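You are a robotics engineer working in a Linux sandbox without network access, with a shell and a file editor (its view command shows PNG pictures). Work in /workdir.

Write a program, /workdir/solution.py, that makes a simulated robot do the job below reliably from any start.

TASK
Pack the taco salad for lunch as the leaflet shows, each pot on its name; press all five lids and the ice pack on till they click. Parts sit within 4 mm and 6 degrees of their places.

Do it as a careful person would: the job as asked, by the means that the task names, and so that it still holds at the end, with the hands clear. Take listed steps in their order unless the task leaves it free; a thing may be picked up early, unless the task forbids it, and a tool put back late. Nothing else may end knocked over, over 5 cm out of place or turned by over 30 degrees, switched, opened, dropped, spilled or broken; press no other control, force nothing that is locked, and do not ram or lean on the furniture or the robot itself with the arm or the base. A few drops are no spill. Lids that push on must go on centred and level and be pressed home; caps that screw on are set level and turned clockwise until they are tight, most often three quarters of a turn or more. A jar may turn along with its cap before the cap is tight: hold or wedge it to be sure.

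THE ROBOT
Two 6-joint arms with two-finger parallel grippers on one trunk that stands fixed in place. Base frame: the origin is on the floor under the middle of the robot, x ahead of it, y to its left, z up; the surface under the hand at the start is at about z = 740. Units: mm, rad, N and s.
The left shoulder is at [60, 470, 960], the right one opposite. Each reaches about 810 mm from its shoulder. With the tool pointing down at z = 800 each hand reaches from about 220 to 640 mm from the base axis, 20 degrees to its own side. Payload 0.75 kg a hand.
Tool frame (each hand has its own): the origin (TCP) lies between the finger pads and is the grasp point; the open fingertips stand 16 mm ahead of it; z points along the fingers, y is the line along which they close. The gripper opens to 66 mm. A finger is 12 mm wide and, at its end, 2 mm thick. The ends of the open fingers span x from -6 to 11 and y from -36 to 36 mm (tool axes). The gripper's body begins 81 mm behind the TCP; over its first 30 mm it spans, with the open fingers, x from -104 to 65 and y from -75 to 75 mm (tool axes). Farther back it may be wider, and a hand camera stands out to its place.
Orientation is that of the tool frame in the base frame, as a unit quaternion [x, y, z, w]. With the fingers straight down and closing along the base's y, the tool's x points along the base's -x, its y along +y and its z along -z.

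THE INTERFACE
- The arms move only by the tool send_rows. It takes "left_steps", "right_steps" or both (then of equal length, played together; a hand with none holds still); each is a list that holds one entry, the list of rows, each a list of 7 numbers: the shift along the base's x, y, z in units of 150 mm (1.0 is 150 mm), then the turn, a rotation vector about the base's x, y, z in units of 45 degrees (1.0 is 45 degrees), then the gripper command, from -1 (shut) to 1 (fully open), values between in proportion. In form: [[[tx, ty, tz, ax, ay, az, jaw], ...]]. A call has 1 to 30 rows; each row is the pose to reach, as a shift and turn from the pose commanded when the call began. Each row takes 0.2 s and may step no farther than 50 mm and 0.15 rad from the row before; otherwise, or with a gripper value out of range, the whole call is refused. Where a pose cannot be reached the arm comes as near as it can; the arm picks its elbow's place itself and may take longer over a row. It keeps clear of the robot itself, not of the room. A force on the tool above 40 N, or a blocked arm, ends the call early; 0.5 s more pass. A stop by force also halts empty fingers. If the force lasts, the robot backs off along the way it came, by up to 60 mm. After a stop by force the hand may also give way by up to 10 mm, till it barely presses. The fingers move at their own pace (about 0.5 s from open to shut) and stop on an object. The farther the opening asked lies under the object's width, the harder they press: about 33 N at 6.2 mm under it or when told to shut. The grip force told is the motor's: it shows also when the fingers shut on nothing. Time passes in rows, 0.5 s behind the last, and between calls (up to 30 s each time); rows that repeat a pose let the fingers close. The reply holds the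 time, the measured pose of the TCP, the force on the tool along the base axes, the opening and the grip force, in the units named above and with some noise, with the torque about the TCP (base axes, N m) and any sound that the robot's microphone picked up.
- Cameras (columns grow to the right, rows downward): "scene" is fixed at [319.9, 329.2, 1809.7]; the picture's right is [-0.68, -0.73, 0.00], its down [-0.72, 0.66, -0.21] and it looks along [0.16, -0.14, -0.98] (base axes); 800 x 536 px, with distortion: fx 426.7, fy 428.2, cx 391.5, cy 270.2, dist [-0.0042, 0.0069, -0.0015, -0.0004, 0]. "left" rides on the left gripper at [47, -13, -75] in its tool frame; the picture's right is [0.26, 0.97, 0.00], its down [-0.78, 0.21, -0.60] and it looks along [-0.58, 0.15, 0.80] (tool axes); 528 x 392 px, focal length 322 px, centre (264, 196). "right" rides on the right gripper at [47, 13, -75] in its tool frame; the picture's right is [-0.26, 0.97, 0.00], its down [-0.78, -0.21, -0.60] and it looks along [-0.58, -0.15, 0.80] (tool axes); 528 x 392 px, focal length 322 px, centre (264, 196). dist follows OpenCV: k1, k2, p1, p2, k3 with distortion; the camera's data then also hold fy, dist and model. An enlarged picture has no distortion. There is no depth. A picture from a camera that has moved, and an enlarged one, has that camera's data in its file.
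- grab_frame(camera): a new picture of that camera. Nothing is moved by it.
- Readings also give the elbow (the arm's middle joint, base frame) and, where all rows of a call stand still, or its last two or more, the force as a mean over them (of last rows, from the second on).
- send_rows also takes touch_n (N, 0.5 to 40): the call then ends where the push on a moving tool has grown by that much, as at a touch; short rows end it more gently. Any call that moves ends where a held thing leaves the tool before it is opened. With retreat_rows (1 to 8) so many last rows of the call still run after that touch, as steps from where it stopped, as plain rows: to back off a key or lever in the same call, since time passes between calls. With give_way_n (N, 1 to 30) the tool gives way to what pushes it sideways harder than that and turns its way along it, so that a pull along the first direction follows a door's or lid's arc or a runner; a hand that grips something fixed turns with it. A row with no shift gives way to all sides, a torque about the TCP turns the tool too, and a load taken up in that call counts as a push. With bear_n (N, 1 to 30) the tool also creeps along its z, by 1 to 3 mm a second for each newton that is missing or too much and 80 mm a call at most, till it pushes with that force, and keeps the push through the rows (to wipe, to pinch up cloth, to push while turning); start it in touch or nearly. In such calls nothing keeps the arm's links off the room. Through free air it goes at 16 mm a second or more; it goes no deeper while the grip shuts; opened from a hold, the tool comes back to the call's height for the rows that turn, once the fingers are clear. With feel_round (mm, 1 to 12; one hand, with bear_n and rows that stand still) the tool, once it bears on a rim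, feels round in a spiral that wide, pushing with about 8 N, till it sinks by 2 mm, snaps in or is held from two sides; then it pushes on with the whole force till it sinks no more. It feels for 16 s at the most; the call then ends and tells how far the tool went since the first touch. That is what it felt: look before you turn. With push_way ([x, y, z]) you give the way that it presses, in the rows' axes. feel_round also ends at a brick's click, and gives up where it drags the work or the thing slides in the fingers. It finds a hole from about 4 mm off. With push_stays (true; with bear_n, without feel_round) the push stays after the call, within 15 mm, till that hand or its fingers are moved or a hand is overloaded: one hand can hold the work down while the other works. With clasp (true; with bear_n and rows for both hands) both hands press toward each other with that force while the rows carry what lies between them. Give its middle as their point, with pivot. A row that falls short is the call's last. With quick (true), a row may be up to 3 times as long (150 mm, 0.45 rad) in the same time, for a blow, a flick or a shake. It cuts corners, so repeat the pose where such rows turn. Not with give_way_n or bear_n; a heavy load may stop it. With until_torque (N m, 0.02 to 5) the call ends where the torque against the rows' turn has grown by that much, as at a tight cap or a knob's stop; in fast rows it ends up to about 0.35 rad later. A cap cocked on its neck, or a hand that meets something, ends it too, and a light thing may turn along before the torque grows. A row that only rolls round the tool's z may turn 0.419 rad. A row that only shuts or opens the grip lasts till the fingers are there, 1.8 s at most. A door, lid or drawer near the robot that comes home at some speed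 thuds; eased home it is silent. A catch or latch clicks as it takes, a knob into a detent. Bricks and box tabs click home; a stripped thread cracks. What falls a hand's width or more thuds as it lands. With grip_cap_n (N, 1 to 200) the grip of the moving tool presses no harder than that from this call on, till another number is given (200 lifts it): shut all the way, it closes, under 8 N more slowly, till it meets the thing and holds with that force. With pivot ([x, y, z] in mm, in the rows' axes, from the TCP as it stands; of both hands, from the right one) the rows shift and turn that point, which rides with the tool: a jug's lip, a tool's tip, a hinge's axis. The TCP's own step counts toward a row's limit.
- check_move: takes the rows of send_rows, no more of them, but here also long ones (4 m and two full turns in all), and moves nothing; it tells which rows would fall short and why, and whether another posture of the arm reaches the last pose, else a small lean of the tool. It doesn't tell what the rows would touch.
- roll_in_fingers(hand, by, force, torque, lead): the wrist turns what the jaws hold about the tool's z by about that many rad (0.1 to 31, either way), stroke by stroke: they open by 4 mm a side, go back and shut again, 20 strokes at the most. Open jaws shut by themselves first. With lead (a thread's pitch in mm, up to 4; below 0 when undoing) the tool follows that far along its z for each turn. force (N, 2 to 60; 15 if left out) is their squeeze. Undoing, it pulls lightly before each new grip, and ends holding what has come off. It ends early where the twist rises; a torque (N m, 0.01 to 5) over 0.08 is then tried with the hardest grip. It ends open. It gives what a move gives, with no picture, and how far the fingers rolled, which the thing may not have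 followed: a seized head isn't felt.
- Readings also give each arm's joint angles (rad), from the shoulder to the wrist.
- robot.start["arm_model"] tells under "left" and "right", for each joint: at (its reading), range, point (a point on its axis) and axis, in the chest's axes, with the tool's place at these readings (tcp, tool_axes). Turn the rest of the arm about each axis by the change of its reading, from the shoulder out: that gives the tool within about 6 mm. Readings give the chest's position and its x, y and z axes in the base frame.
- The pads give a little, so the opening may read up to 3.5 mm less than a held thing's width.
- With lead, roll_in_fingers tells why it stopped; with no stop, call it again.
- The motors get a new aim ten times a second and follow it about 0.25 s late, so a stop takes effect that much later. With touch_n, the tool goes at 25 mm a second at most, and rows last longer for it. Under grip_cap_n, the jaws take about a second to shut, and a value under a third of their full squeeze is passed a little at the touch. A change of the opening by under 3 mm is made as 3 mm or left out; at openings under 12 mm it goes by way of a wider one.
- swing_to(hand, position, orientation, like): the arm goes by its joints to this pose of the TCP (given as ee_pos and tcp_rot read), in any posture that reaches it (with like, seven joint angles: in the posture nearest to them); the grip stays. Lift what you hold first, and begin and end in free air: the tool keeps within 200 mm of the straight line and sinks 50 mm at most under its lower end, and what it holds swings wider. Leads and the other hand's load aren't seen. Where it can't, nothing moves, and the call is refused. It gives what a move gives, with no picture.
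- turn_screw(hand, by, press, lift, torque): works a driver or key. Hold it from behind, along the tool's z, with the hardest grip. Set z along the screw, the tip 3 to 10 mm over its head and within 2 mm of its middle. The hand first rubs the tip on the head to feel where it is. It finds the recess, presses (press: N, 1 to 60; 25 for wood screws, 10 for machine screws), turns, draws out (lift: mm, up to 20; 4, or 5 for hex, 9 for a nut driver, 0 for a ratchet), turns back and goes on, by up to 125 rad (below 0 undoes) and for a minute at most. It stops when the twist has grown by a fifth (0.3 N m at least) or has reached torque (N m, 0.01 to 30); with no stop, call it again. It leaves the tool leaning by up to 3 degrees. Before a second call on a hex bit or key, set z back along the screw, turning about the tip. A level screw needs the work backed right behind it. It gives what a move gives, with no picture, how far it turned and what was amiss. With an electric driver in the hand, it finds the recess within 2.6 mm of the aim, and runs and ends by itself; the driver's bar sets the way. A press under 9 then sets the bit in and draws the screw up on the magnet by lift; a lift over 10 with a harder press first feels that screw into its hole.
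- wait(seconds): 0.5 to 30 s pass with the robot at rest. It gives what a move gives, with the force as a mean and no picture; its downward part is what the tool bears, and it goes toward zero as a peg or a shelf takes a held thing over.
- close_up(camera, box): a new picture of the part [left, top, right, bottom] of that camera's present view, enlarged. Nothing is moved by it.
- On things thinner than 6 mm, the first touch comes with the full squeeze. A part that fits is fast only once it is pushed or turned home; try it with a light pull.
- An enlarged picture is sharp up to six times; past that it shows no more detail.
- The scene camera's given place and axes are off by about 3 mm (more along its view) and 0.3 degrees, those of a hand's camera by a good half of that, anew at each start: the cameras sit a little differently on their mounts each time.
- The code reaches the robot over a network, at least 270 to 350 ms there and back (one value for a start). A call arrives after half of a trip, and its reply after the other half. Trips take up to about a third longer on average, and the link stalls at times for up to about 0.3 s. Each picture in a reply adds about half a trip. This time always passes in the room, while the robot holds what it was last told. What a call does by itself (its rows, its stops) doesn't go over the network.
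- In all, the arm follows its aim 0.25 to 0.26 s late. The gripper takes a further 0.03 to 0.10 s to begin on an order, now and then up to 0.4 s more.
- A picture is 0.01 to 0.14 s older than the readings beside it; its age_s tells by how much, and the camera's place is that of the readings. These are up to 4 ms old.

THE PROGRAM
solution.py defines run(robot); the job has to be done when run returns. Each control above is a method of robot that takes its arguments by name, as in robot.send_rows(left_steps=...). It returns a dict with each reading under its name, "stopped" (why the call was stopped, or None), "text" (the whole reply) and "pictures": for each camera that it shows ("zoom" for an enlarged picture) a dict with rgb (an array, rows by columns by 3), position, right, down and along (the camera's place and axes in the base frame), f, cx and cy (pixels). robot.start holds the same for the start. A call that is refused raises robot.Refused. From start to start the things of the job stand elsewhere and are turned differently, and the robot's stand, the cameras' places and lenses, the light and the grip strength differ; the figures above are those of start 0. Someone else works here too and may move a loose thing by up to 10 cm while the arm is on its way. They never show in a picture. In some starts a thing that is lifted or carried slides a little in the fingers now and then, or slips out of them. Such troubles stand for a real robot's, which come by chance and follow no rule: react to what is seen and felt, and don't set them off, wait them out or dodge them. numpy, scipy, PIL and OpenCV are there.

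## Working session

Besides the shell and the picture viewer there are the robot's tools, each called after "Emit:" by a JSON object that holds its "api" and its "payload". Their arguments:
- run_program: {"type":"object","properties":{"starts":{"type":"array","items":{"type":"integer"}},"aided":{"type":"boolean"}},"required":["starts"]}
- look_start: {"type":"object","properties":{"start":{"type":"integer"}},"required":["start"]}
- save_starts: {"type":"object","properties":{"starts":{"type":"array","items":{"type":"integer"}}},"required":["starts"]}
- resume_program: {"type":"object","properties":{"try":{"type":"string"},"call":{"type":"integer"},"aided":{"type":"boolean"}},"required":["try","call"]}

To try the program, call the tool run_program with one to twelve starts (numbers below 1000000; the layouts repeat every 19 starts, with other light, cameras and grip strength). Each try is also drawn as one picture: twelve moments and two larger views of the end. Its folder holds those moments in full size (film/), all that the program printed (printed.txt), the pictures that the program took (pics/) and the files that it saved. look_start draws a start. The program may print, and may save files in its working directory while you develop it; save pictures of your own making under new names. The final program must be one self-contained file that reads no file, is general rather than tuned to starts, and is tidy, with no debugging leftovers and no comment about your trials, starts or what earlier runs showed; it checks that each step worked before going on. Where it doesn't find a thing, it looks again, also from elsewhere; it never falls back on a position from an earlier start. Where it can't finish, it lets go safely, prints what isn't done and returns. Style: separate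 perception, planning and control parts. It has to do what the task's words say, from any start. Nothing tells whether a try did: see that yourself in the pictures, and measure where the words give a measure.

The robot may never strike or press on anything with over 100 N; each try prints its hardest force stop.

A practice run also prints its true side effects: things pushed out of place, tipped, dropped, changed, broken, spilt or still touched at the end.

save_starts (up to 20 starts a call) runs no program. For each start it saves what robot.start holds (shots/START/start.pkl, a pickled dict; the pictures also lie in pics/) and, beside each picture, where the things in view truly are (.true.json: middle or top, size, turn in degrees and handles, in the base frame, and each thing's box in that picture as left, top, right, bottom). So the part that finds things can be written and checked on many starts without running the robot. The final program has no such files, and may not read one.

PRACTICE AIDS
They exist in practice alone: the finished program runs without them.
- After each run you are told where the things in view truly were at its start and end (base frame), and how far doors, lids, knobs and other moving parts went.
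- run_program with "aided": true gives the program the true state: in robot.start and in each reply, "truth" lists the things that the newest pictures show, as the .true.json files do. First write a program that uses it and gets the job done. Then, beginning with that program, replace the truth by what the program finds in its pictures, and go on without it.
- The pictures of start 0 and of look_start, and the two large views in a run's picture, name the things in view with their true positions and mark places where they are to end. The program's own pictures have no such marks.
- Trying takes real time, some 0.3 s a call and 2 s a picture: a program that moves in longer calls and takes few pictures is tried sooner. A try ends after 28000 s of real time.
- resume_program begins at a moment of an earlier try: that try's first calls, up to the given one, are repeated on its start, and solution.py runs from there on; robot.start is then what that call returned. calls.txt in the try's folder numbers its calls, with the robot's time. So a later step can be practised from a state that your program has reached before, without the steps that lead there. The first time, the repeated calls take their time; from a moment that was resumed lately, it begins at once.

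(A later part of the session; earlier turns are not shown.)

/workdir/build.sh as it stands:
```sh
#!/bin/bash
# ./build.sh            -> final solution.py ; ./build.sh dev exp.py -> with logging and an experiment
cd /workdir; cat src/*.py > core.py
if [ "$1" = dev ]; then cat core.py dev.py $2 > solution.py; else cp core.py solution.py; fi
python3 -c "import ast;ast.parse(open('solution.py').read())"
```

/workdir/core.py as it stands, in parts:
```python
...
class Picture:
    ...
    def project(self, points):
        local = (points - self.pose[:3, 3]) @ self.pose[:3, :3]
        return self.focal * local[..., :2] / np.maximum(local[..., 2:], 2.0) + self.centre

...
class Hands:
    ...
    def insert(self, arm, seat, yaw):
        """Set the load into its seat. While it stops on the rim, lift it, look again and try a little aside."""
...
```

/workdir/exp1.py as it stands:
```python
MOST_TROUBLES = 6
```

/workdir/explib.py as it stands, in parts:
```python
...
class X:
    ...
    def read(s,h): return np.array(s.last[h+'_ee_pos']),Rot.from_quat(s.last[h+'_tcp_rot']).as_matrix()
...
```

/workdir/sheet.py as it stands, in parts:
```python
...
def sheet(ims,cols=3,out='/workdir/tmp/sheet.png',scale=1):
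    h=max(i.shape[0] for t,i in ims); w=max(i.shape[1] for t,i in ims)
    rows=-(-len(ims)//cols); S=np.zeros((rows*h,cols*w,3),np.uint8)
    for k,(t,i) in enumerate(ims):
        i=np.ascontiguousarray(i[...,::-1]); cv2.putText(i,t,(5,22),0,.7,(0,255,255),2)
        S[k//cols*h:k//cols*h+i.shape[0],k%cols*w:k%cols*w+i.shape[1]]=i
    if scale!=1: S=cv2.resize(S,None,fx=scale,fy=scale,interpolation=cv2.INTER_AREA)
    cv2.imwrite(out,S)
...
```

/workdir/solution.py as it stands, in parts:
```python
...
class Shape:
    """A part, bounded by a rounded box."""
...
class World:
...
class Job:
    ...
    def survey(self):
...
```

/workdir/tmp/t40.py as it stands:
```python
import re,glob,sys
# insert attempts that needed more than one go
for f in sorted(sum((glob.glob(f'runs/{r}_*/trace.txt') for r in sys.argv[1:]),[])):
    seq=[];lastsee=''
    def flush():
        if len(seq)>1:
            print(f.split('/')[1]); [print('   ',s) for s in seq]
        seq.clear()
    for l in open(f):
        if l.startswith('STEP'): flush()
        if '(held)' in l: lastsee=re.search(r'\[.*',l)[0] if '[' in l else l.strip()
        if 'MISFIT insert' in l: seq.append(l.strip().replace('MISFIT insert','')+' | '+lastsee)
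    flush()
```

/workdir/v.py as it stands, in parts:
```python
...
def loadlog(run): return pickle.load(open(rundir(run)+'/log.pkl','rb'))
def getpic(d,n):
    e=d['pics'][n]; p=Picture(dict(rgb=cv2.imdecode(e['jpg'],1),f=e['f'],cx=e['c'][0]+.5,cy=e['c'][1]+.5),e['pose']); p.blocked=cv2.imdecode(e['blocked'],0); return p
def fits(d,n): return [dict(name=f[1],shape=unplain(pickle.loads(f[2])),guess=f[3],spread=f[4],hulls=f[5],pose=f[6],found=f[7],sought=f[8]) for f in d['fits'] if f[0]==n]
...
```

```bash
cd /workdir && awk '/STEP.*carry tub lid/{p=1} p' runs/030_start134/trace.txt | head -8 | cut -c1-150; ./r v.py 030_start134 598 608 615 k=1.5 cols=2 raw=1; python3 - <<'E'
import sys; sys.path.insert(0,'/workdir')
from v import *
d=loadlog('030_start134'); d2=loadlog('030_start133')
def crop(d,n):
    p=getpic(d,n); f=[f for f in fits(d,n) if f['name']=='fork'][0]; u=p.project(f['pose'][:3,3])
    return (str(n),cv2.resize(cv2.getRectSubPix(p.rgb,(260,220),tuple(map(float,u))),None,fx=2.8,fy=2.8,interpolation=cv2.INTER_CUBIC))
sheet([crop(d,608),crop(d2,588),crop(d,615),crop(d2,596)],2)
E
```

```text
STEP #615 t 1306 carry tub lid
 PLAN tub lid [672.8 -105.3 740.0 y93 t0.0] right cost 10.1 lean 30 pt (-57, 12, 17) head 3 stop [468.3 -53.1 747.0 y135 t0.0] cpu 1.6
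   #620 see tub lid True *200/202 [-0.5 -1.1 -0.7 -0.1 -0.2  0. ] -> [672.8 -105.3 740.0 y93 t0.0]
   #623 see tub lid True *92/93 [ 1.3 -0.6 -1.  -0.3 -0.  -0.1] -> [672.9 -105.3 740.0 y93 t0.0]
  #625 r set z 787.2 err [ 0.8  1.1  4.6  0.2 -0.3 -0.1] F [-2.1 -1.6 -0.8]
  #626 r set z 785.8 err [ 0.7  0.3  3.2 -0.  -0.2 -0.2] F [-6.6 -3.3  0.4]
  #627 r set z 784.0 err [ 0.4  1.1  1.4  0.2  0.1 -0.3] F [-6.4 -3.   0.8]
  #628 r set z 781.4 err [-0.3  0.2 -1.2 -0.1  0.1  0.3] F [ 7.1  4.7 -1.6]
```

View /workdir/tmp/sheet.png

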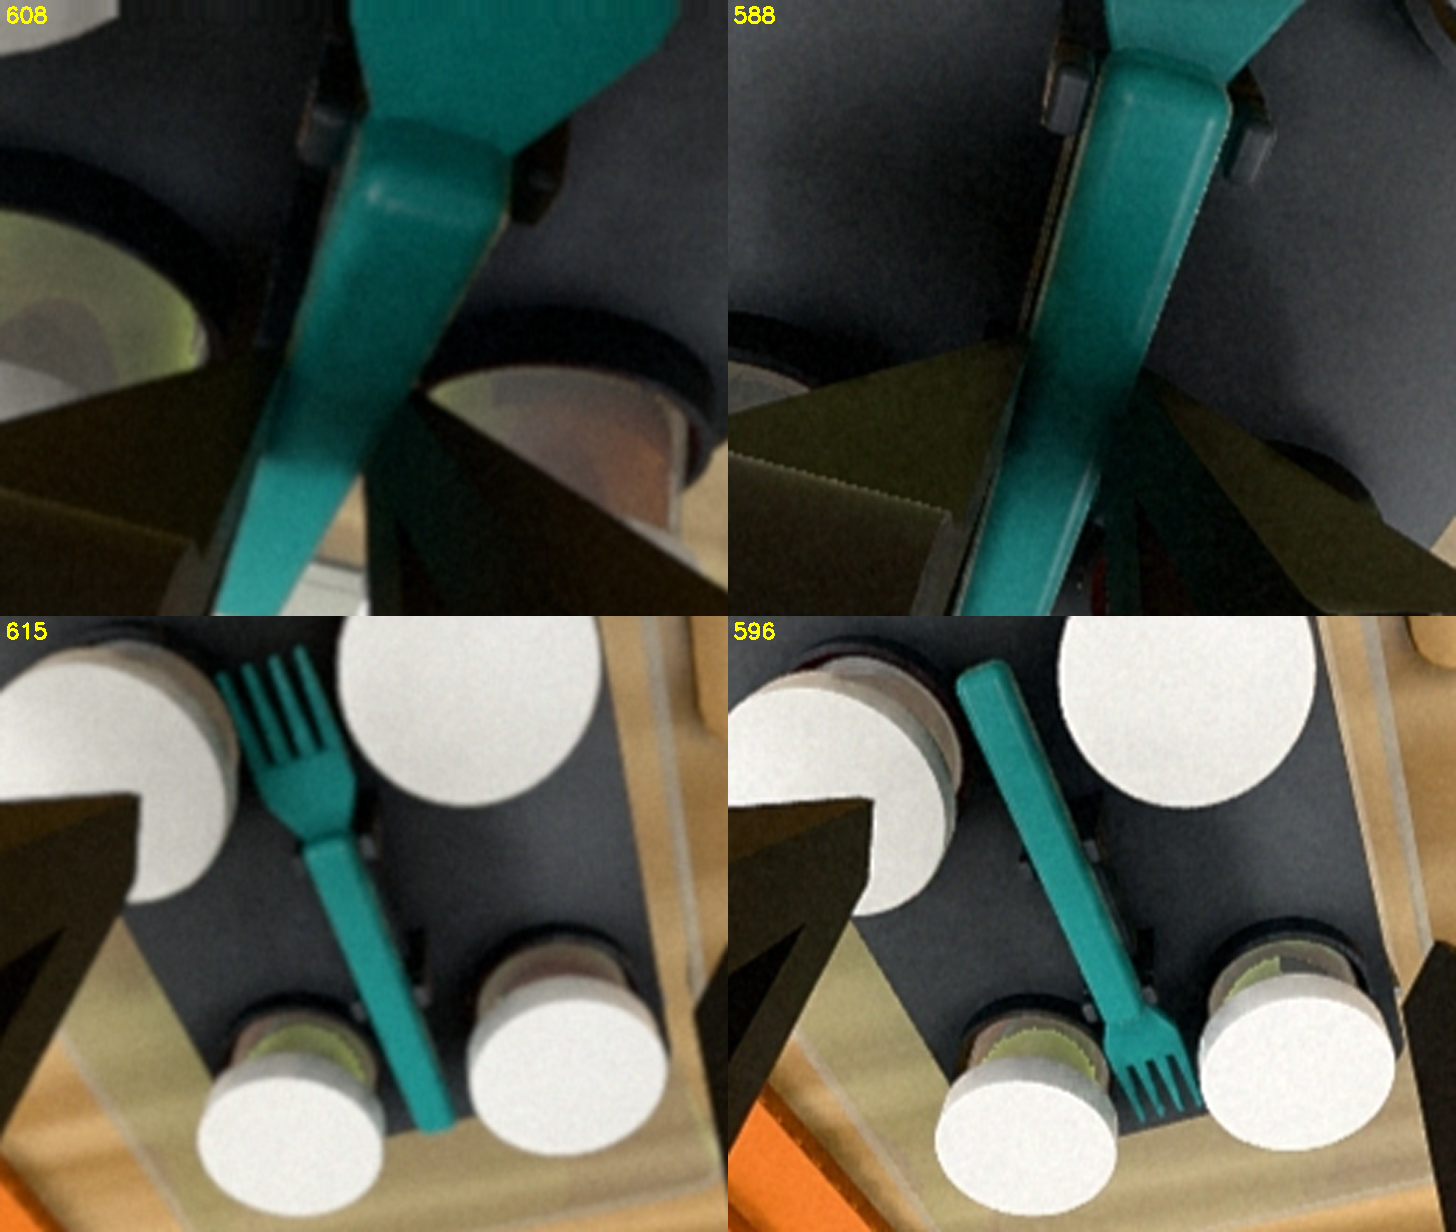

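```bash
cd /workdir
printf 'def run(robot):\n    robot.grab_frame(camera="left")\n' > solution.py; sed -n 612,618p runs/030_start134/calls.txt | cut -c1-120
```

```text
612 1299.5 s send_rows
613 1301.3 s send_rows
614 1306.0 s send_rows
615 1306.4 s grab_frame
616 1314.4 s send_rows
617 1315.5 s swing_to
618 1319.0 s send_rows
```

Emit:
{"api": "resume_program", "payload": {"try": "030_start134", "call": 615}}

```text
start 134: the program ran to its end; ended at 1307 s after 1 calls; force stops 0; side effects: none; picture: runs/031_start134/film.png
truly, at the start (base frame, mm): salad tub middle [641.0, 150.0, 785.0], turned 13.0 degrees; pot holder middle [664.0, 370.0, 759.0], turned -98.0 degrees; mince pot middle [420.0, 350.0, 768.0], turned -90.0 degrees; bean pot middle [402.0, 428.0, 768.0], turned 76.0 degrees; tomato pot middle [498.0, 420.0, 768.0], turned -111.0 degrees; cheese pot middle [499.0, 313.0, 768.0], turned -177.0 degrees; travel fork middle [444.0, -59.0, 752.0], turned 90.0 degrees; pot lid middle [505.0, -21.0, 753.0], turned -89.0 degrees; pot lid middle [506.0, -93.0, 753.0], turned -89.0 degrees; pot lid middle [507.0, -165.0, 753.0], turned -89.0 degrees; pot lid middle [508.0, -237.0, 753.0], turned -89.0 degrees; tub lid middle [675.0, -105.0, 751.0], turned -87.0 degrees; ice pack middle [405.0, -193.0, 758.0], turned 146.0 degrees; prep board middle [461.0, -130.0, 743.0], turned -89.0 degrees; prep board middle [460.0, 400.0, 743.0], turned -90.0 degrees
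truly, at the end (base frame, mm): salad tub middle [535.0, 188.0, 785.0], turned 1.0 degrees; pot holder middle [537.0, 188.0, 793.0], turned -179.0 degrees; mince pot middle [593.0, 147.0, 798.0], turned -98.0 degrees; bean pot middle [482.0, 146.0, 798.0], turned -28.0 degrees; tomato pot middle [590.0, 230.0, 798.0], turned -38.0 degrees; travel fork middle [537.0, 188.0, 809.0], turned -179.0 degrees; pot lid middle [590.0, 230.0, 816.0], turned 5.0 degrees; pot lid middle [481.0, 230.0, 816.0], turned -70.0 degrees; pot lid middle [593.0, 147.0, 816.0], turned -47.0 degrees; pot lid middle [482.0, 146.0, 816.0], turned -57.0 degrees; tub lid middle [675.0, -105.0, 751.0], turned -87.0 degrees; ice pack middle [405.0, -194.0, 758.0], turned 146.0 degrees; prep board middle [460.0, 400.0, 743.0], turned -90.0 degrees; prep board middle [461.0, -130.0, 743.0], turned -89.0 degrees; lunch leaflet middle [877.0, 184.0, 873.0], turned -90.0 degrees
```

```bash
cd /workdir
./r -c pass; timeout 500 python3 mock.py 17:2 | tail -2 | cut -c1-260; ./build.sh dev exp1.py; wc -l solution.py
```

```text
17:2 ho:L0(0) mi:L6(2) be:L6(2) to:L12(1) ch:L12(1) po:R24(2) po:R18(2) po:R12(1) po:R6(1) fo:R6(4) [tub lid by [-16.8  90.9]] tu:R24(2) ic:R18(2) The lunch is packed.
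   tub [348.1  13.2] 180 calls 353 rows 2789 {} 21
2477 solution.py
```

Emit:
{"api": "run_program", "payload": {"starts": [131,135,137,138,140,142,143,144,145,148,151,152]}}

```text
start 131: the program ran to its end; ended at 1298 s after 625 calls; force stops 0; side effects: none; picture: runs/032_start131/film.png
truly, at the start (base frame, mm): salad tub middle [571.0, 59.0, 785.0], turned 156.0 degrees; pot holder middle [623.0, 298.0, 759.0], turned -96.0 degrees; mince pot middle [349.0, 216.0, 768.0], turned 13.0 degrees; bean pot middle [329.0, 329.0, 768.0], turned -49.0 degrees; tomato pot middle [432.0, 353.0, 768.0], turned -92.0 degrees; cheese pot middle [429.0, 253.0, 768.0], turned -92.0 degrees; travel fork middle [348.0, -151.0, 752.0], turned -114.0 degrees; pot lid middle [458.0, -122.0, 753.0], turned -90.0 degrees; pot lid middle [458.0, -194.0, 753.0], turned -90.0 degrees; pot lid middle [458.0, -266.0, 753.0], turned -90.0 degrees; pot lid middle [458.0, -338.0, 753.0], turned -90.0 degrees; tub lid middle [635.0, -283.0, 751.0], turned -172.0 degrees; ice pack middle [339.0, -294.0, 758.0], turned 70.0 degrees; prep board middle [413.0, -230.0, 743.0], turned -90.0 degrees; prep board middle [390.0, 304.0, 743.0], turned -92.0 degrees
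truly, at the end (base frame, mm): salad tub middle [399.0, 24.0, 785.0], turned 179.0 degrees; pot holder middle [400.0, 23.0, 793.0], turned 0.0 degrees; mince pot middle [346.0, 65.0, 798.0], turned -55.0 degrees; bean pot middle [454.0, 64.0, 798.0], turned 73.0 degrees; tomato pot middle [345.0, -18.0, 798.0], turned 177.0 degrees; cheese pot middle [454.0, -19.0, 798.0], turned -106.0 degrees; travel fork middle [398.0, 23.0, 809.0], turned -1.0 degrees; pot lid middle [454.0, 64.0, 816.0], turned -72.0 degrees; pot lid middle [346.0, 65.0, 816.0], turned -73.0 degrees; pot lid middle [454.0, -19.0, 816.0], turned -61.0 degrees; pot lid middle [345.0, -18.0, 816.0], turned 14.0 degrees; tub lid middle [399.0, 24.0, 833.0], turned 179.0 degrees; ice pack middle [399.0, 24.0, 846.0], turned 0.0 degrees; prep board middle [390.0, 304.0, 743.0], turned -92.0 degrees; prep board middle [413.0, -230.0, 743.0], turned -90.0 degrees
The lunch is packed.
END calls 625 sim 1297.3 real 1270 cpu 58 troubles 0

start 135: the program ran to its end; ended at 1420 s after 666 calls; force stops 0; side effects: none; picture: runs/032_start135/film.png
truly, at the start (base frame, mm): salad tub middle [503.0, 49.0, 785.0], turned -98.0 degrees; pot holder middle [566.0, 305.0, 759.0], turned -90.0 degrees; mince pot middle [310.0, 224.0, 768.0], turned 28.0 degrees; bean pot middle [307.0, 347.0, 768.0], turned -149.0 degrees; tomato pot middle [430.0, 301.0, 768.0], turned -163.0 degrees; cheese pot middle [408.0, 227.0, 768.0], turned 159.0 degrees; travel fork middle [285.0, -90.0, 752.0], turned 106.0 degrees; pot lid middle [385.0, -126.0, 753.0], turned -85.0 degrees; pot lid middle [392.0, -198.0, 753.0], turned -85.0 degrees; pot lid middle [399.0, -269.0, 753.0],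 turned -85.0 degrees; pot lid middle [406.0, -341.0, 753.0], turned -85.0 degrees; tub lid middle [594.0, -303.0, 751.0], turned -77.0 degrees; ice pack middle [319.0, -321.0, 758.0], turned -85.0 degrees; prep board middle [360.0, 300.0, 743.0], turned -90.0 degrees; prep board middle [351.0, -238.0, 743.0], turned -85.0 degrees; lunch leaflet middle [774.0, 62.0, 873.0], turned -94.0 degrees
truly, at the end (base frame, mm): salad tub middle [372.0, 40.0, 785.0], turned -74.0 degrees; pot holder middle [374.0, 40.0, 793.0], turned -74.0 degrees; mince pot middle [399.0, 104.0, 798.0], turned 124.0 degrees; bean pot middle [429.0, -1.0, 798.0], turned -137.0 degrees; tomato pot middle [319.0, 80.0, 798.0], turned -87.0 degrees; cheese pot middle [349.0, -26.0, 798.0], turned 57.0 degrees; travel fork middle [373.0, 41.0, 809.0], turned -74.0 degrees; pot lid middle [399.0, 104.0, 816.0], turned -100.0 degrees; pot lid middle [319.0, 80.0, 816.0], turned -70.0 degrees; pot lid middle [429.0, -1.0, 816.0], turned -113.0 degrees; pot lid middle [349.0, -26.0, 816.0], turned -113.0 degrees; tub lid middle [372.0, 40.0, 833.0], turned -74.0 degrees; ice pack middle [372.0, 40.0, 845.0], turned -74.0 degrees; prep board middle [360.0, 300.0, 743.0], turned -90.0 degrees; prep board middle [350.0, -238.0, 743.0], turned -84.0 degrees
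Trouble: the cheese pot is not seen where it should be
The lunch is packed.
END calls 666 sim 1420.0 real 1352 cpu 56 troubles 1

start 137: the program ran to its end; ended at 1251 s after 616 calls; force stops 0; side effects: none; picture: runs/032_start137/film.png
truly, at the start (base frame, mm): salad tub middle [478.0, 60.0, 785.0], turned -88.0 degrees; pot holder middle [561.0, 335.0, 759.0], turned 69.0 degrees; mince pot middle [307.0, 193.0, 768.0], turned 93.0 degrees; bean pot middle [291.0, 339.0, 768.0], turned 154.0 degrees; tomato pot middle [369.0, 328.0, 768.0], turned -118.0 degrees; cheese pot middle [391.0, 225.0, 768.0], turned 94.0 degrees; travel fork middle [304.0, -152.0, 752.0], turned 120.0 degrees; pot lid middle [394.0, -93.0, 753.0], turned 90.0 degrees; pot lid middle [399.0, -175.0, 753.0], turned -179.0 degrees; pot lid middle [411.0, -263.0, 753.0], turned -93.0 degrees; pot lid middle [407.0, -335.0, 753.0], turned -93.0 degrees; tub lid middle [565.0, -195.0, 751.0], turned -90.0 degrees; ice pack middle [323.0, -302.0, 758.0], turned -93.0 degrees; prep board middle [368.0, -225.0, 743.0], turned -93.0 degrees; prep board middle [360.0, 300.0, 743.0], turned -90.0 degrees
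truly, at the end (base frame, mm): salad tub middle [335.0, 49.0, 785.0], turned -88.0 degrees; pot holder middle [336.0, 49.0, 793.0], turned -88.0 degrees; mince pot middle [377.0, 105.0, 798.0], turned -163.0 degrees; bean pot middle [379.0, -4.0, 798.0], turned 154.0 degrees; tomato pot middle [293.0, 102.0, 798.0], turned -60.0 degrees; cheese pot middle [295.0, -8.0, 798.0], turned 8.0 degrees; travel fork middle [336.0, 50.0, 809.0], turned -88.0 degrees; pot lid middle [377.0, 105.0, 816.0], turned 60.0 degrees; pot lid middle [293.0, 102.0, 816.0], turned -177.0 degrees; pot lid middle [379.0, -4.0, 816.0], turned -154.0 degrees; pot lid middle [295.0, -8.0, 816.0], turned 37.0 degrees; tub lid middle [335.0, 49.0, 833.0], turned -88.0 degrees; ice pack middle [335.0, 49.0, 845.0], turned -88.0 degrees; prep board middle [360.0, 300.0, 743.0], turned -90.0 degrees; prep board middle [367.0, -222.0, 743.0], turned -93.0 degrees
The lunch is packed.
END calls 616 sim 1250.5 real 1230 cpu 48 troubles 0

start 138: the program ran to its end; ended at 1266 s after 617 calls; force stops 0; side effects: none; picture: runs/032_start138/film.png
truly, at the start (base frame, mm): salad tub middle [544.0, 46.0, 785.0], turned -93.0 degrees; pot holder middle [624.0, 306.0, 759.0], turned -89.0 degrees; mince pot middle [362.0, 213.0, 768.0], turned 155.0 degrees; bean pot middle [359.0, 314.0, 768.0], turned -83.0 degrees; tomato pot middle [436.0, 331.0, 768.0], turned -55.0 degrees; cheese pot middle [441.0, 204.0, 768.0], turned 128.0 degrees; travel fork middle [373.0, -164.0, 752.0], turned -90.0 degrees; pot lid middle [458.0, -122.0, 753.0], turned -90.0 degrees; pot lid middle [458.0, -194.0, 753.0], turned -90.0 degrees; pot lid middle [458.0, -266.0, 753.0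], turned -90.0 degrees; pot lid middle [481.0, -344.0, 753.0], turned -38.0 degrees; tub lid middle [615.0, -195.0, 751.0], turned -90.0 degrees; ice pack middle [350.0, -299.0, 758.0], turned 11.0 degrees; prep board middle [413.0, -230.0, 743.0], turned -90.0 degrees; prep board middle [424.0, 298.0, 743.0], turned -83.0 degrees
truly, at the end (base frame, mm): salad tub middle [373.0, 37.0, 785.0], turned -92.0 degrees; pot holder middle [374.0, 37.0, 793.0], turned -92.0 degrees; mince pot middle [418.0, 90.0, 798.0], turned -127.0 degrees; bean pot middle [414.0, -19.0, 798.0], turned -62.0 degrees; tomato pot middle [335.0, 93.0, 798.0], turned -12.0 degrees; cheese pot middle [331.0, -16.0, 798.0], turned 39.0 degrees; travel fork middle [375.0, 39.0, 809.0], turned -92.0 degrees; pot lid middle [335.0, 93.0, 816.0], turned -120.0 degrees; pot lid middle [418.0, 90.0, 816.0], turned -106.0 degrees; pot lid middle [331.0, -16.0, 816.0], turned 12.0 degrees; pot lid middle [414.0, -19.0, 816.0], turned -101.0 degrees; tub lid middle [373.0, 37.0, 833.0], turned -92.0 degrees; ice pack middle [373.0, 37.0, 845.0], turned 88.0 degrees; prep board middle [424.0, 298.0, 743.0], turned -83.0 degrees; prep board middle [413.0, -229.0, 743.0], turned -90.0 degrees
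The lunch is packed.
END calls 617 sim 1265.5 real 1233 cpu 48 troubles 0

start 140: the program ran to its end; ended at 1300 s after 654 calls; force stops 0; side effects: none; picture: runs/032_start140/film.png
truly, at the start (base frame, mm): salad tub middle [494.0, -9.0, 785.0], turned -90.0 degrees; pot holder middle [577.0, 316.0, 759.0], turned -18.0 degrees; mince pot middle [334.0, 168.0, 768.0], turned -76.0 degrees; bean pot middle [304.0, 279.0, 768.0], turned -92.0 degrees; tomato pot middle [384.0, 277.0, 768.0], turned -92.0 degrees; cheese pot middle [407.0, 198.0, 768.0], turned 6.0 degrees; travel fork middle [319.0, -222.0, 752.0], turned -91.0 degrees; pot lid middle [400.0, -155.0, 753.0], turned -179.0 degrees; pot lid middle [403.0, -254.0, 753.0], turned -91.0 degrees; pot lid middle [403.0, -364.0, 753.0], turned 81.0 degrees; pot lid middle [511.0, -394.0, 746.0], turned 169.0 degrees; tub lid middle [556.0, -244.0, 751.0], turned -90.0 degrees; ice pack middle [306.0, -387.0, 758.0], turned -59.0 degrees; prep board middle [358.0, -289.0, 743.0], turned -91.0 degrees; prep board middle [342.0, 228.0, 743.0], turned -92.0 degrees; lunch leaflet middle [775.0, -48.0, 873.0], turned -88.0 degrees
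truly, at the end (base frame, mm): salad tub middle [350.0, -19.0, 785.0], turned -90.0 degrees; pot holder middle [351.0, -19.0, 793.0], turned -90.0 degrees; mince pot middle [393.0, 36.0, 798.0], turned 2.0 degrees; bean pot middle [393.0, -73.0, 798.0], turned -130.0 degrees; tomato pot middle [309.0, 35.0, 798.0], turned -96.0 degrees; cheese pot middle [309.0, -74.0, 798.0], turned -100.0 degrees; travel fork middle [351.0, -18.0, 809.0], turned -90.0 degrees; pot lid middle [393.0, 36.0, 816.0], turned 133.0 degrees; pot lid middle [309.0, 35.0, 816.0], turned -89.0 degrees; pot lid middle [393.0, -73.0, 816.0], turned 74.0 degrees; pot lid middle [309.0, -74.0, 816.0], turned -71.0 degrees; tub lid middle [350.0, -19.0, 833.0], turned -90.0 degrees; ice pack middle [350.0, -19.0, 845.0], turned 90.0 degrees; prep board middle [358.0, -289.0, 743.0], turned -91.0 degrees; prep board middle [342.0, 228.0, 743.0], turned -92.0 degrees
Trouble: the tub is not seen where it should be
Trouble: the right arm stopped: stopped in row 5 (right hand): the held thing left the tool; the commanded pose is now the measure
The tub lid has slipped out of the fingers.
The lunch is packed.
END calls 654 sim 1299.8 real 1261 cpu 62 troubles 2

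start 142: the program ran to its end; ended at 1328 s after 628 calls; force stops 0; side effects: none; picture: runs/032_start142/film.png
truly, at the start (base frame, mm): salad tub middle [537.0, 193.0, 785.0], turned 172.0 degrees; pot holder middle [570.0, 410.0, 759.0], turned -99.0 degrees; mince pot middle [302.0, 424.0, 768.0], turned -129.0 degrees; bean pot middle [320.0, 500.0, 768.0], turned -90.0 degrees; tomato pot middle [408.0, 498.0, 768.0], turned 86.0 degrees; cheese pot middle [390.0, 367.0, 768.0], turned 85.0 degrees; travel fork middle [281.0, 8.0, 752.0], turned 65.0 degrees; pot lid middle [401.0, 43.0, 753.0], turned -90.0 degrees; pot lid middle [401.0, -29.0, 753.0], turned -90.0 degrees; pot lid middle [402.0, -101.0, 753.0], turned -90.0 degrees; pot lid middle [402.0, -173.0, 753.0], turned -90.0 degrees; tub lid middle [560.0, -153.0, 751.0], turned -80.0 degrees; ice pack middle [317.0, -146.0, 758.0], turned -90.0 degrees; prep board middle [356.0, -66.0, 743.0], turned -90.0 degrees; prep board middle [360.0, 450.0, 743.0], turned -90.0 degrees; lunch leaflet middle [775.0, 200.0, 873.0], turned -90.0 degrees
truly, at the end (base frame, mm): salad tub middle [351.0, 178.0, 785.0], turned -175.0 degrees; travel fork middle [354.0, 177.0, 809.0], turned -175.0 degrees; pot lid middle [402.0, 224.0, 816.0], turned 152.0 degrees; pot lid middle [294.0, 215.0, 816.0], turned -158.0 degrees; pot lid middle [410.0, 141.0, 816.0], turned -84.0 degrees; pot lid middle [302.0, 131.0, 816.0], turned -56.0 degrees; tub lid middle [351.0, 178.0, 833.0], turned 6.0 degrees; ice pack middle [351.0, 178.0, 845.0], turned 6.0 degrees; prep board middle [360.0, 450.0, 743.0], turned -90.0 degrees
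The lunch is packed.
END calls 628 sim 1327.7 real 1299 cpu 49 troubles 0

start 143: the program ran to its end; ended at 1262 s after 613 calls; force stops 0; side effects: none; picture: runs/032_start143/film.png
truly, at the start (base frame, mm): salad tub middle [543.0, 34.0, 785.0], turned -4.0 degrees; pot holder middle [558.0, 294.0, 759.0], turned -96.0 degrees; mince pot middle [313.0, 241.0, 768.0], turned -95.0 degrees; bean pot middle [322.0, 340.0, 768.0], turned -95.0 degrees; tomato pot middle [394.0, 326.0, 768.0], turned -141.0 degrees; cheese pot middle [410.0, 249.0, 768.0], turned 90.0 degrees; travel fork middle [299.0, -121.0, 752.0], turned 97.0 degrees; pot lid middle [415.0, -117.0, 753.0], turned -90.0 degrees; pot lid middle [415.0, -189.0, 753.0], turned -90.0 degrees; pot lid middle [415.0, -261.0, 753.0], turned -90.0 degrees; pot lid middle [415.0, -333.0, 753.0], turned -90.0 degrees; tub lid middle [565.0, -180.0, 751.0], turned -94.0 degrees; ice pack middle [330.0, -305.0, 758.0], turned -90.0 degrees; prep board middle [370.0, -225.0, 743.0], turned -90.0 degrees; prep board middle [357.0, 287.0, 743.0], turned -95.0 degrees
truly, at the end (base frame, mm): salad tub middle [321.0, 53.0, 785.0], turned -3.0 degrees; pot holder middle [322.0, 54.0, 793.0], turned -3.0 degrees; bean pot middle [379.0, 93.0, 798.0], turned -8.0 degrees; tomato pot middle [265.0, 15.0, 798.0], turned 124.0 degrees; cheese pot middle [375.0, 9.0, 798.0], turned 55.0 degrees; travel fork middle [322.0, 55.0, 809.0], turned -3.0 degrees; pot lid middle [270.0, 99.0, 816.0], turned -18.0 degrees; pot lid middle [379.0, 93.0, 816.0], turned -80.0 degrees; pot lid middle [265.0, 15.0, 816.0], turned -7.0 degrees; pot lid middle [375.0, 9.0, 816.0], turned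 -45.0 degrees; tub lid middle [321.0, 53.0, 833.0], turned 177.0 degrees; ice pack middle [321.0, 53.0, 845.0], turned 177.0 degrees; prep board middle [357.0, 287.0, 743.0], turned -95.0 degrees; prep board middle [370.0, -224.0, 743.0], turned -90.0 degrees
The lunch is packed.
END calls 613 sim 1261.5 real 1262 cpu 65 troubles 0

start 144: the program ran to its end; ended at 1264 s after 622 calls; force stops 0; side effects: none; picture: runs/032_start144/film.png
truly, at the start (base frame, mm): salad tub middle [554.0, 5.0, 785.0], turned -25.0 degrees; pot holder middle [600.0, 245.0, 759.0], turned -90.0 degrees; mince pot middle [346.0, 307.0, 768.0], turned -54.0 degrees; bean pot middle [381.0, 141.0, 768.0], turned -1.0 degrees; tomato pot middle [483.0, 267.0, 768.0], turned -72.0 degrees; cheese pot middle [462.0, 179.0, 768.0], turned -66.0 degrees; travel fork middle [354.0, -212.0, 752.0], turned -88.0 degrees; pot lid middle [437.0, -167.0, 753.0], turned -88.0 degrees; pot lid middle [440.0, -239.0, 753.0], turned -88.0 degrees; pot lid middle [442.0, -310.0, 753.0], turned -88.0 degrees; pot lid middle [445.0, -382.0, 753.0], turned -88.0 degrees; tub lid middle [695.0, -337.0, 751.0], turned 16.0 degrees; ice pack middle [359.0, -357.0, 758.0], turned -88.0 degrees; prep board middle [410.0, 250.0, 743.0], turned -90.0 degrees; prep board middle [396.0, -276.0, 743.0], turned -88.0 degrees
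truly, at the end (base frame, mm): salad tub middle [395.0, -4.0, 785.0], turned -1.0 degrees; pot holder middle [396.0, -5.0, 793.0], turned -1.0 degrees; bean pot middle [451.0, 35.0, 798.0], turned -16.0 degrees; tomato pot middle [341.0, -48.0, 798.0], turned -167.0 degrees; cheese pot middle [451.0, -48.0, 798.0], turned -92.0 degrees; travel fork middle [396.0, -5.0, 809.0], turned 0.0 degrees; pot lid middle [342.0, 37.0, 816.0], turned -4.0 degrees; pot lid middle [451.0, 35.0, 816.0], turned -68.0 degrees; tub lid middle [395.0, -4.0, 833.0], turned -1.0 degrees; ice pack middle [395.0, -4.0, 845.0], turned 179.0 degrees; prep board middle [395.0, -275.0, 743.0], turned -88.0 degrees; prep board middle [410.0, 250.0, 743.0], turned -90.0 degrees
Trouble: the fork is not seen where it should be
The lunch is packed.
END calls 622 sim 1264.1 real 1192 cpu 52 troubles 1

start 145: the program ran to its end; ended at 1548 s after 733 calls; force stops 0; side effects: none; picture: runs/032_start145/film.png
truly, at the start (base frame, mm): salad tub middle [577.0, 45.0, 785.0], turned -14.0 degrees; pot holder middle [614.0, 266.0, 759.0], turned -85.0 degrees; mince pot middle [341.0, 268.0, 768.0], turned 47.0 degrees; bean pot middle [370.0, 350.0, 768.0], turned -90.0 degrees; tomato pot middle [484.0, 352.0, 768.0], turned 3.0 degrees; cheese pot middle [454.0, 213.0, 768.0], turned 160.0 degrees; travel fork middle [342.0, -92.0, 752.0], turned 80.0 degrees; pot lid middle [458.0, -122.0, 753.0], turned -90.0 degrees; pot lid middle [458.0, -194.0, 753.0], turned -90.0 degrees; pot lid middle [458.0, -266.0, 753.0], turned -90.0 degrees; pot lid middle [481.0, -344.0, 753.0], turned -48.0 degrees; tub lid middle [632.0, -301.0, 751.0], turned 82.0 degrees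; ice pack middle [372.0, -348.0, 758.0], turned -73.0 degrees; prep board middle [413.0, -230.0, 743.0], turned -90.0 degrees; prep board middle [410.0, 300.0, 743.0], turned -90.0 degrees
truly, at the end (base frame, mm): salad tub middle [447.0, 43.0, 785.0], turned 33.0 degrees; pot holder middle [449.0, 42.0, 793.0], turned -147.0 degrees; mince pot middle [518.0, 37.0, 798.0], turned 65.0 degrees; bean pot middle [426.0, -23.0, 798.0], turned -123.0 degrees; tomato pot middle [472.0, 107.0, 798.0], turned -6.0 degrees; cheese pot middle [380.0, 47.0, 798.0], turned 106.0 degrees; travel fork middle [450.0, 42.0, 809.0], turned -147.0 degrees; pot lid middle [472.0, 107.0, 816.0], turned -95.0 degrees; pot lid middle [380.0, 47.0, 816.0], turned -37.0 degrees; pot lid middle [518.0, 37.0, 816.0], turned -100.0 degrees; pot lid middle [426.0, -23.0, 816.0], turned -104.0 degrees; tub lid middle [447.0, 43.0, 833.0], turned 33.0 degrees; ice pack middle [447.0, 43.0, 845.0], turned -147.0 degrees; prep board middle [410.0, 300.0, 743.0], turned -90.0 degrees; prep board middle [412.0, -229.0, 743.0], turned -90.0 degrees
Trouble: the holder is not seen where it should be
The lunch is packed.
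END calls 733 sim 1548.2 real 1482 cpu 98 troubles 1

start 148: the program ran to its end; ended at 1229 s after 602 calls; force stops 0; side effects: none; picture: runs/032_start148/film.png
truly, at the start (base frame, mm): salad tub middle [501.0, -68.0, 785.0], turned -89.0 degrees; pot holder middle [575.0, 173.0, 759.0], turned -93.0 degrees; mince pot middle [325.0, 116.0, 768.0], turned -163.0 degrees; bean pot middle [335.0, 221.0, 768.0], turned -80.0 degrees; tomato pot middle [430.0, 255.0, 768.0], turned 109.0 degrees; cheese pot middle [411.0, 113.0, 768.0], turned 108.0 degrees; travel fork middle [322.0, -222.0, 752.0], turned 107.0 degrees; pot lid middle [408.0, -222.0, 753.0], turned -90.0 degrees; pot lid middle [408.0, -294.0, 753.0], turned -90.0 degrees; pot lid middle [408.0, -366.0, 753.0], turned -90.0 degrees; pot lid middle [461.0, -444.0, 751.0], turned 8.0 degrees; tub lid middle [565.0, -295.0, 751.0], turned -90.0 degrees; ice pack middle [311.0, -377.0, 758.0], turned -116.0 degrees; prep board middle [360.0, 200.0, 743.0], turned -90.0 degrees; prep board middle [363.0, -330.0, 743.0], turned -90.0 degrees
truly, at the end (base frame, mm): salad tub middle [328.0, -33.0, 785.0], turned -88.0 degrees; pot holder middle [329.0, -34.0, 793.0], turned -88.0 degrees; mince pot middle [370.0, 22.0, 798.0], turned -56.0 degrees; bean pot middle [373.0, -87.0, 798.0], turned -104.0 degrees; tomato pot middle [286.0, 19.0, 798.0], turned 167.0 degrees; cheese pot middle [289.0, -91.0, 798.0], turned 47.0 degrees; travel fork middle [329.0, -34.0, 809.0], turned -88.0 degrees; pot lid middle [370.0, 22.0, 816.0], turned -84.0 degrees; pot lid middle [286.0, 19.0, 816.0], turned -87.0 degrees; pot lid middle [373.0, -87.0, 816.0], turned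 -79.0 degrees; pot lid middle [289.0, -91.0, 816.0], turned 144.0 degrees; tub lid middle [328.0, -33.0, 833.0], turned -88.0 degrees; ice pack middle [328.0, -33.0, 845.0], turned -88.0 degrees; prep board middle [363.0, -330.0, 743.0], turned -90.0 degrees; prep board middle [360.0, 200.0, 743.0], turned -90.0 degrees
The lunch is packed.
END calls 602 sim 1229.2 real 1193 cpu 49 troubles 0

start 151: the program ran to its end; ended at 1725 s after 820 calls; force stops 0; side effects: none; picture: runs/032_start151/film.png
truly, at the start (base frame, mm): salad tub middle [604.0, 149.0, 785.0], turned -89.0 degrees; pot holder middle [678.0, 405.0, 759.0], turned -90.0 degrees; mince pot middle [409.0, 344.0, 768.0], turned -152.0 degrees; bean pot middle [451.0, 416.0, 768.0], turned -172.0 degrees; tomato pot middle [530.0, 440.0, 768.0], turned -102.0 degrees; cheese pot middle [543.0, 338.0, 768.0], turned 81.0 degrees; travel fork middle [438.0, 28.0, 751.0], turned 93.0 degrees; pot lid middle [509.0, -23.0, 753.0], turned -89.0 degrees; pot lid middle [510.0, -95.0, 753.0], turned -89.0 degrees; pot lid middle [511.0, -167.0, 753.0], turned -89.0 degrees; pot lid middle [512.0, -239.0, 753.0], turned -89.0 degrees; tub lid middle [658.0, -107.0, 751.0], turned -89.0 degrees; ice pack middle [404.0, -155.0, 758.0], turned -32.0 degrees; prep board middle [465.0, -132.0, 743.0], turned -89.0 degrees; prep board middle [481.0, 400.0, 743.0], turned -102.0 degrees
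truly, at the end (base frame, mm): salad tub middle [544.0, 164.0, 785.0], turned -76.0 degrees; pot holder middle [545.0, 163.0, 793.0], turned -76.0 degrees; travel fork middle [545.0, 162.0, 809.0], turned -76.0 degrees; pot lid middle [573.0, 226.0, 816.0], turned 10.0 degrees; pot lid middle [491.0, 206.0, 816.0], turned 30.0 degrees; tub lid middle [544.0, 164.0, 833.0], turned -76.0 degrees; ice pack middle [543.0, 163.0, 846.0], turned 104.0 degrees; prep board middle [481.0, 400.0, 743.0], turned -102.0 degrees
Trouble: the tomato pot is not seen where it should be
The lunch is packed.
END calls 820 sim 1724.5 real 1589 cpu 64 troubles 1

start 152: the program ran to its end; ended at 1667 s after 807 calls; force stops 0; side effects: none; picture: runs/032_start152/film.png
truly, at the start (base frame, mm): salad tub middle [625.0, 158.0, 785.0], turned -9.0 degrees; pot holder middle [652.0, 387.0, 759.0], turned -95.0 degrees; mince pot middle [426.0, 345.0, 768.0], turned -172.0 degrees; bean pot middle [396.0, 440.0, 768.0], turned -86.0 degrees; tomato pot middle [476.0, 446.0, 768.0], turned -86.0 degrees; cheese pot middle [496.0, 349.0, 768.0], turned 138.0 degrees; travel fork middle [435.0, 29.0, 751.0], turned 97.0 degrees; pot lid middle [508.0, -22.0, 753.0], turned -90.0 degrees; pot lid middle [380.0, -92.0, 753.0], turned 144.0 degrees; pot lid middle [508.0, -166.0, 753.0], turned -90.0 degrees; pot lid middle [508.0, -238.0, 753.0], turned -90.0 degrees; tub lid middle [663.0, -68.0, 751.0], turned -83.0 degrees; ice pack middle [395.0, -249.0, 758.0], turned -25.0 degrees; prep board middle [463.0, -130.0, 743.0], turned -90.0 degrees; prep board middle [440.0, 393.0, 743.0], turned -86.0 degrees
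truly, at the end (base frame, mm): salad tub middle [530.0, 168.0, 785.0], turned -21.0 degrees; travel fork middle [532.0, 168.0, 809.0], turned -21.0 degrees; pot lid middle [495.0, 228.0, 816.0], turned 173.0 degrees; pot lid middle [597.0, 188.0, 816.0], turned -132.0 degrees; tub lid middle [530.0, 168.0, 833.0], turned -21.0 degrees; ice pack middle [530.0, 168.0, 845.0], turned 159.0 degrees; prep board middle [440.0, 393.0, 743.0], turned -86.0 degrees
The lunch is packed.
END calls 807 sim 1667.3 real 1602 cpu 57 troubles 0
```

```bash
cd /workdir
rm -rf tmp/src_032; cp -r src tmp/src_032
cat > tmp/t56.py <<'E'
import re,glob,sys
for f in sorted(sum((glob.glob(f'runs/{r}_*/trace.txt') for r in sys.argv[1:]),[])):
    L=open(f).read().split('\n')
    for i,l in enumerate(L):
        if l.startswith('Trouble'):
            step=[x for x in L[:i] if x.startswith('STEP')][-1]; see=[x for x in L[:i] if ' see ' in x][-1]
            j=next((k for k in range(i+2,len(L)) if L[k].startswith('STEP')),len(L))
            print(f.split('/')[1],step,'|',l[9:70]); print('    ',see.strip()[:130]); 
            for x in [x for x in L[i:j] if ' find ' in x][:6]: print('    ',x.strip()[:120])
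E
python3 tmp/t56.py 030 032 | grep -v "131" | grep -v "find tub lid False" | head -70; python3 tmp/t40.py 032 | cut -c1-170
```

```text
030_start123 STEP #108 t 239 carry mince pot | the mince pot is not seen where it should be
     #113 see mince pot False 6/95 13/97 17/96  -> [302.0 422.5 747.0 y0 t0.5]
     #124 find mince pot True 51/96 [354.1 445.3 745.0 y-0 t0.0]
     #124 find beans pot False 13/60 21/96 52/107 52/107 22/126 35/126 22/126 36/107 42/107 46/108 19/107 37/107 15/107 51/10
     #124 find wooden board False 23/90 23/90
030_start128 STEP #343 t 734 carry pot lid | the pot lid is not seen where it should be
     #348 see pot lid False 6/70 9/70 8/72  -> [456.2 -268.1 745.3 y-1 t0.2]
     #359 find pot lid True 71/71 [458.0 -215.3 744.7 y0 t0.2]Traceback (most recent call last):
  File "/workdir/tmp/t56.py", line 6, in <module>
    step=[x for x in L[:i] if x.startswith('STEP')][-1]; see=[x for x in L[:i] if ' see ' in x][-1]
                                                             ~~~~~~~~~~~~~~~~~~~~~~~~~~~~~~~~~~^^^^
IndexError: list index out of range
```

```bash
cd /workdir && cat build.sh && diff -r src tmp/src_032 && echo same && ./build.sh && wc -l solution.py && grep -n "print(" solution.py | head -30 && grep -n -i -E "truth|pickle|open\(|dev|RESUME|trace|start [0-9]|run [0-9]" solution.py | head -20
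```

```text
#!/bin/bash
# ./build.sh            -> final solution.py ; ./build.sh dev exp.py -> with logging and an experiment
cd /workdir; cat src/*.py > core.py
if [ "$1" = dev ]; then cat core.py dev.py $2 > solution.py; else cp core.py solution.py; fi
python3 -c "import ast;ast.parse(open('solution.py').read())"
same
2357 solution.py
2164:                print(f'Trouble: {trouble}')
2176:                    print(f'Trouble: {trouble}')
2179:        print('Not packed: ' + ', '.join(undone) if undone else 'The lunch is packed.')
2207:            print(f'The {arm.load.name} has slipped out of the fingers.')
2349:            print(f'The {seat.part.name} has not clicked.')
143:    """The covariance of a pose step, from standard deviations in mm and degrees."""
635:        """The squared number of standard deviations between this and a pose expected with that covariance."""
```

```bash
cd /workdir && timeout 120 python3 tmp/t56.py 032 2>&1 | cut -c1-220 | head -60
```

```text
032_start135 STEP #214 t 469 carry cheese pot | the cheese pot is not seen where it should be
     #219 see cheese pot False 1/96 1/97 6/97  -> [411.9 227.0 745.9 y0 t0.5]
     #228 find cheese pot True 96/101 [356.1 309.4 745.1 y-0 t0.5]
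032_start140 STEP #53 t 122 carry holder | the tub is not seen where it should be
     #58 see tub False 41/103 38/111  -> [325.4 -5.5 740.2 y91 t0.0]
     #71 find tub True 271/276 [352.9 -17.0 740.0 y91 t0.0]
032_start140 STEP #507 t 1021 carry tub lid | the right arm stopped: stopped in row 5 (right hand): the hel
     #516 see tub lid True *123/123 [ 0.3  0.6 -0.3 -0.2  0.1 -0. ] -> [557.1 -242.9 740.1 y90 t0.0]
     #541 find tub lid True 287/287 [556.8 -243.2 740.0 y90 t0.0]
032_start144 STEP #450 t 919 carry fork | the fork is not seen where it should be
     #455 see fork False 9/57 9/59 9/57  -> [353.5 -213.6 745.7 y-88 t0.9]
     #466 find fork True 95/95 [431.1 -239.4 745.0 y-130 t0.1]
032_start145 STEP #52 t 121 carry holder | the holder is not seen where it should be
     #61 see holder False 10/106 14/102  -> [618.7 267.8 740.2 y-85 t0.0]
     #76 find holder True 300/300 [635.6 362.9 740.0 y-86 t0.0]
032_start151 STEP #169 t 362 carry tomato pot | the tomato pot is not seen where it should be
     #174 see tomato pot False 8/94 11/86 18/91  -> [529.6 440.5 746.6 y1 t0.5]
     #183 find tomato pot True 79/98 [461.2 386.9 744.9 y-0 t0.1]
```

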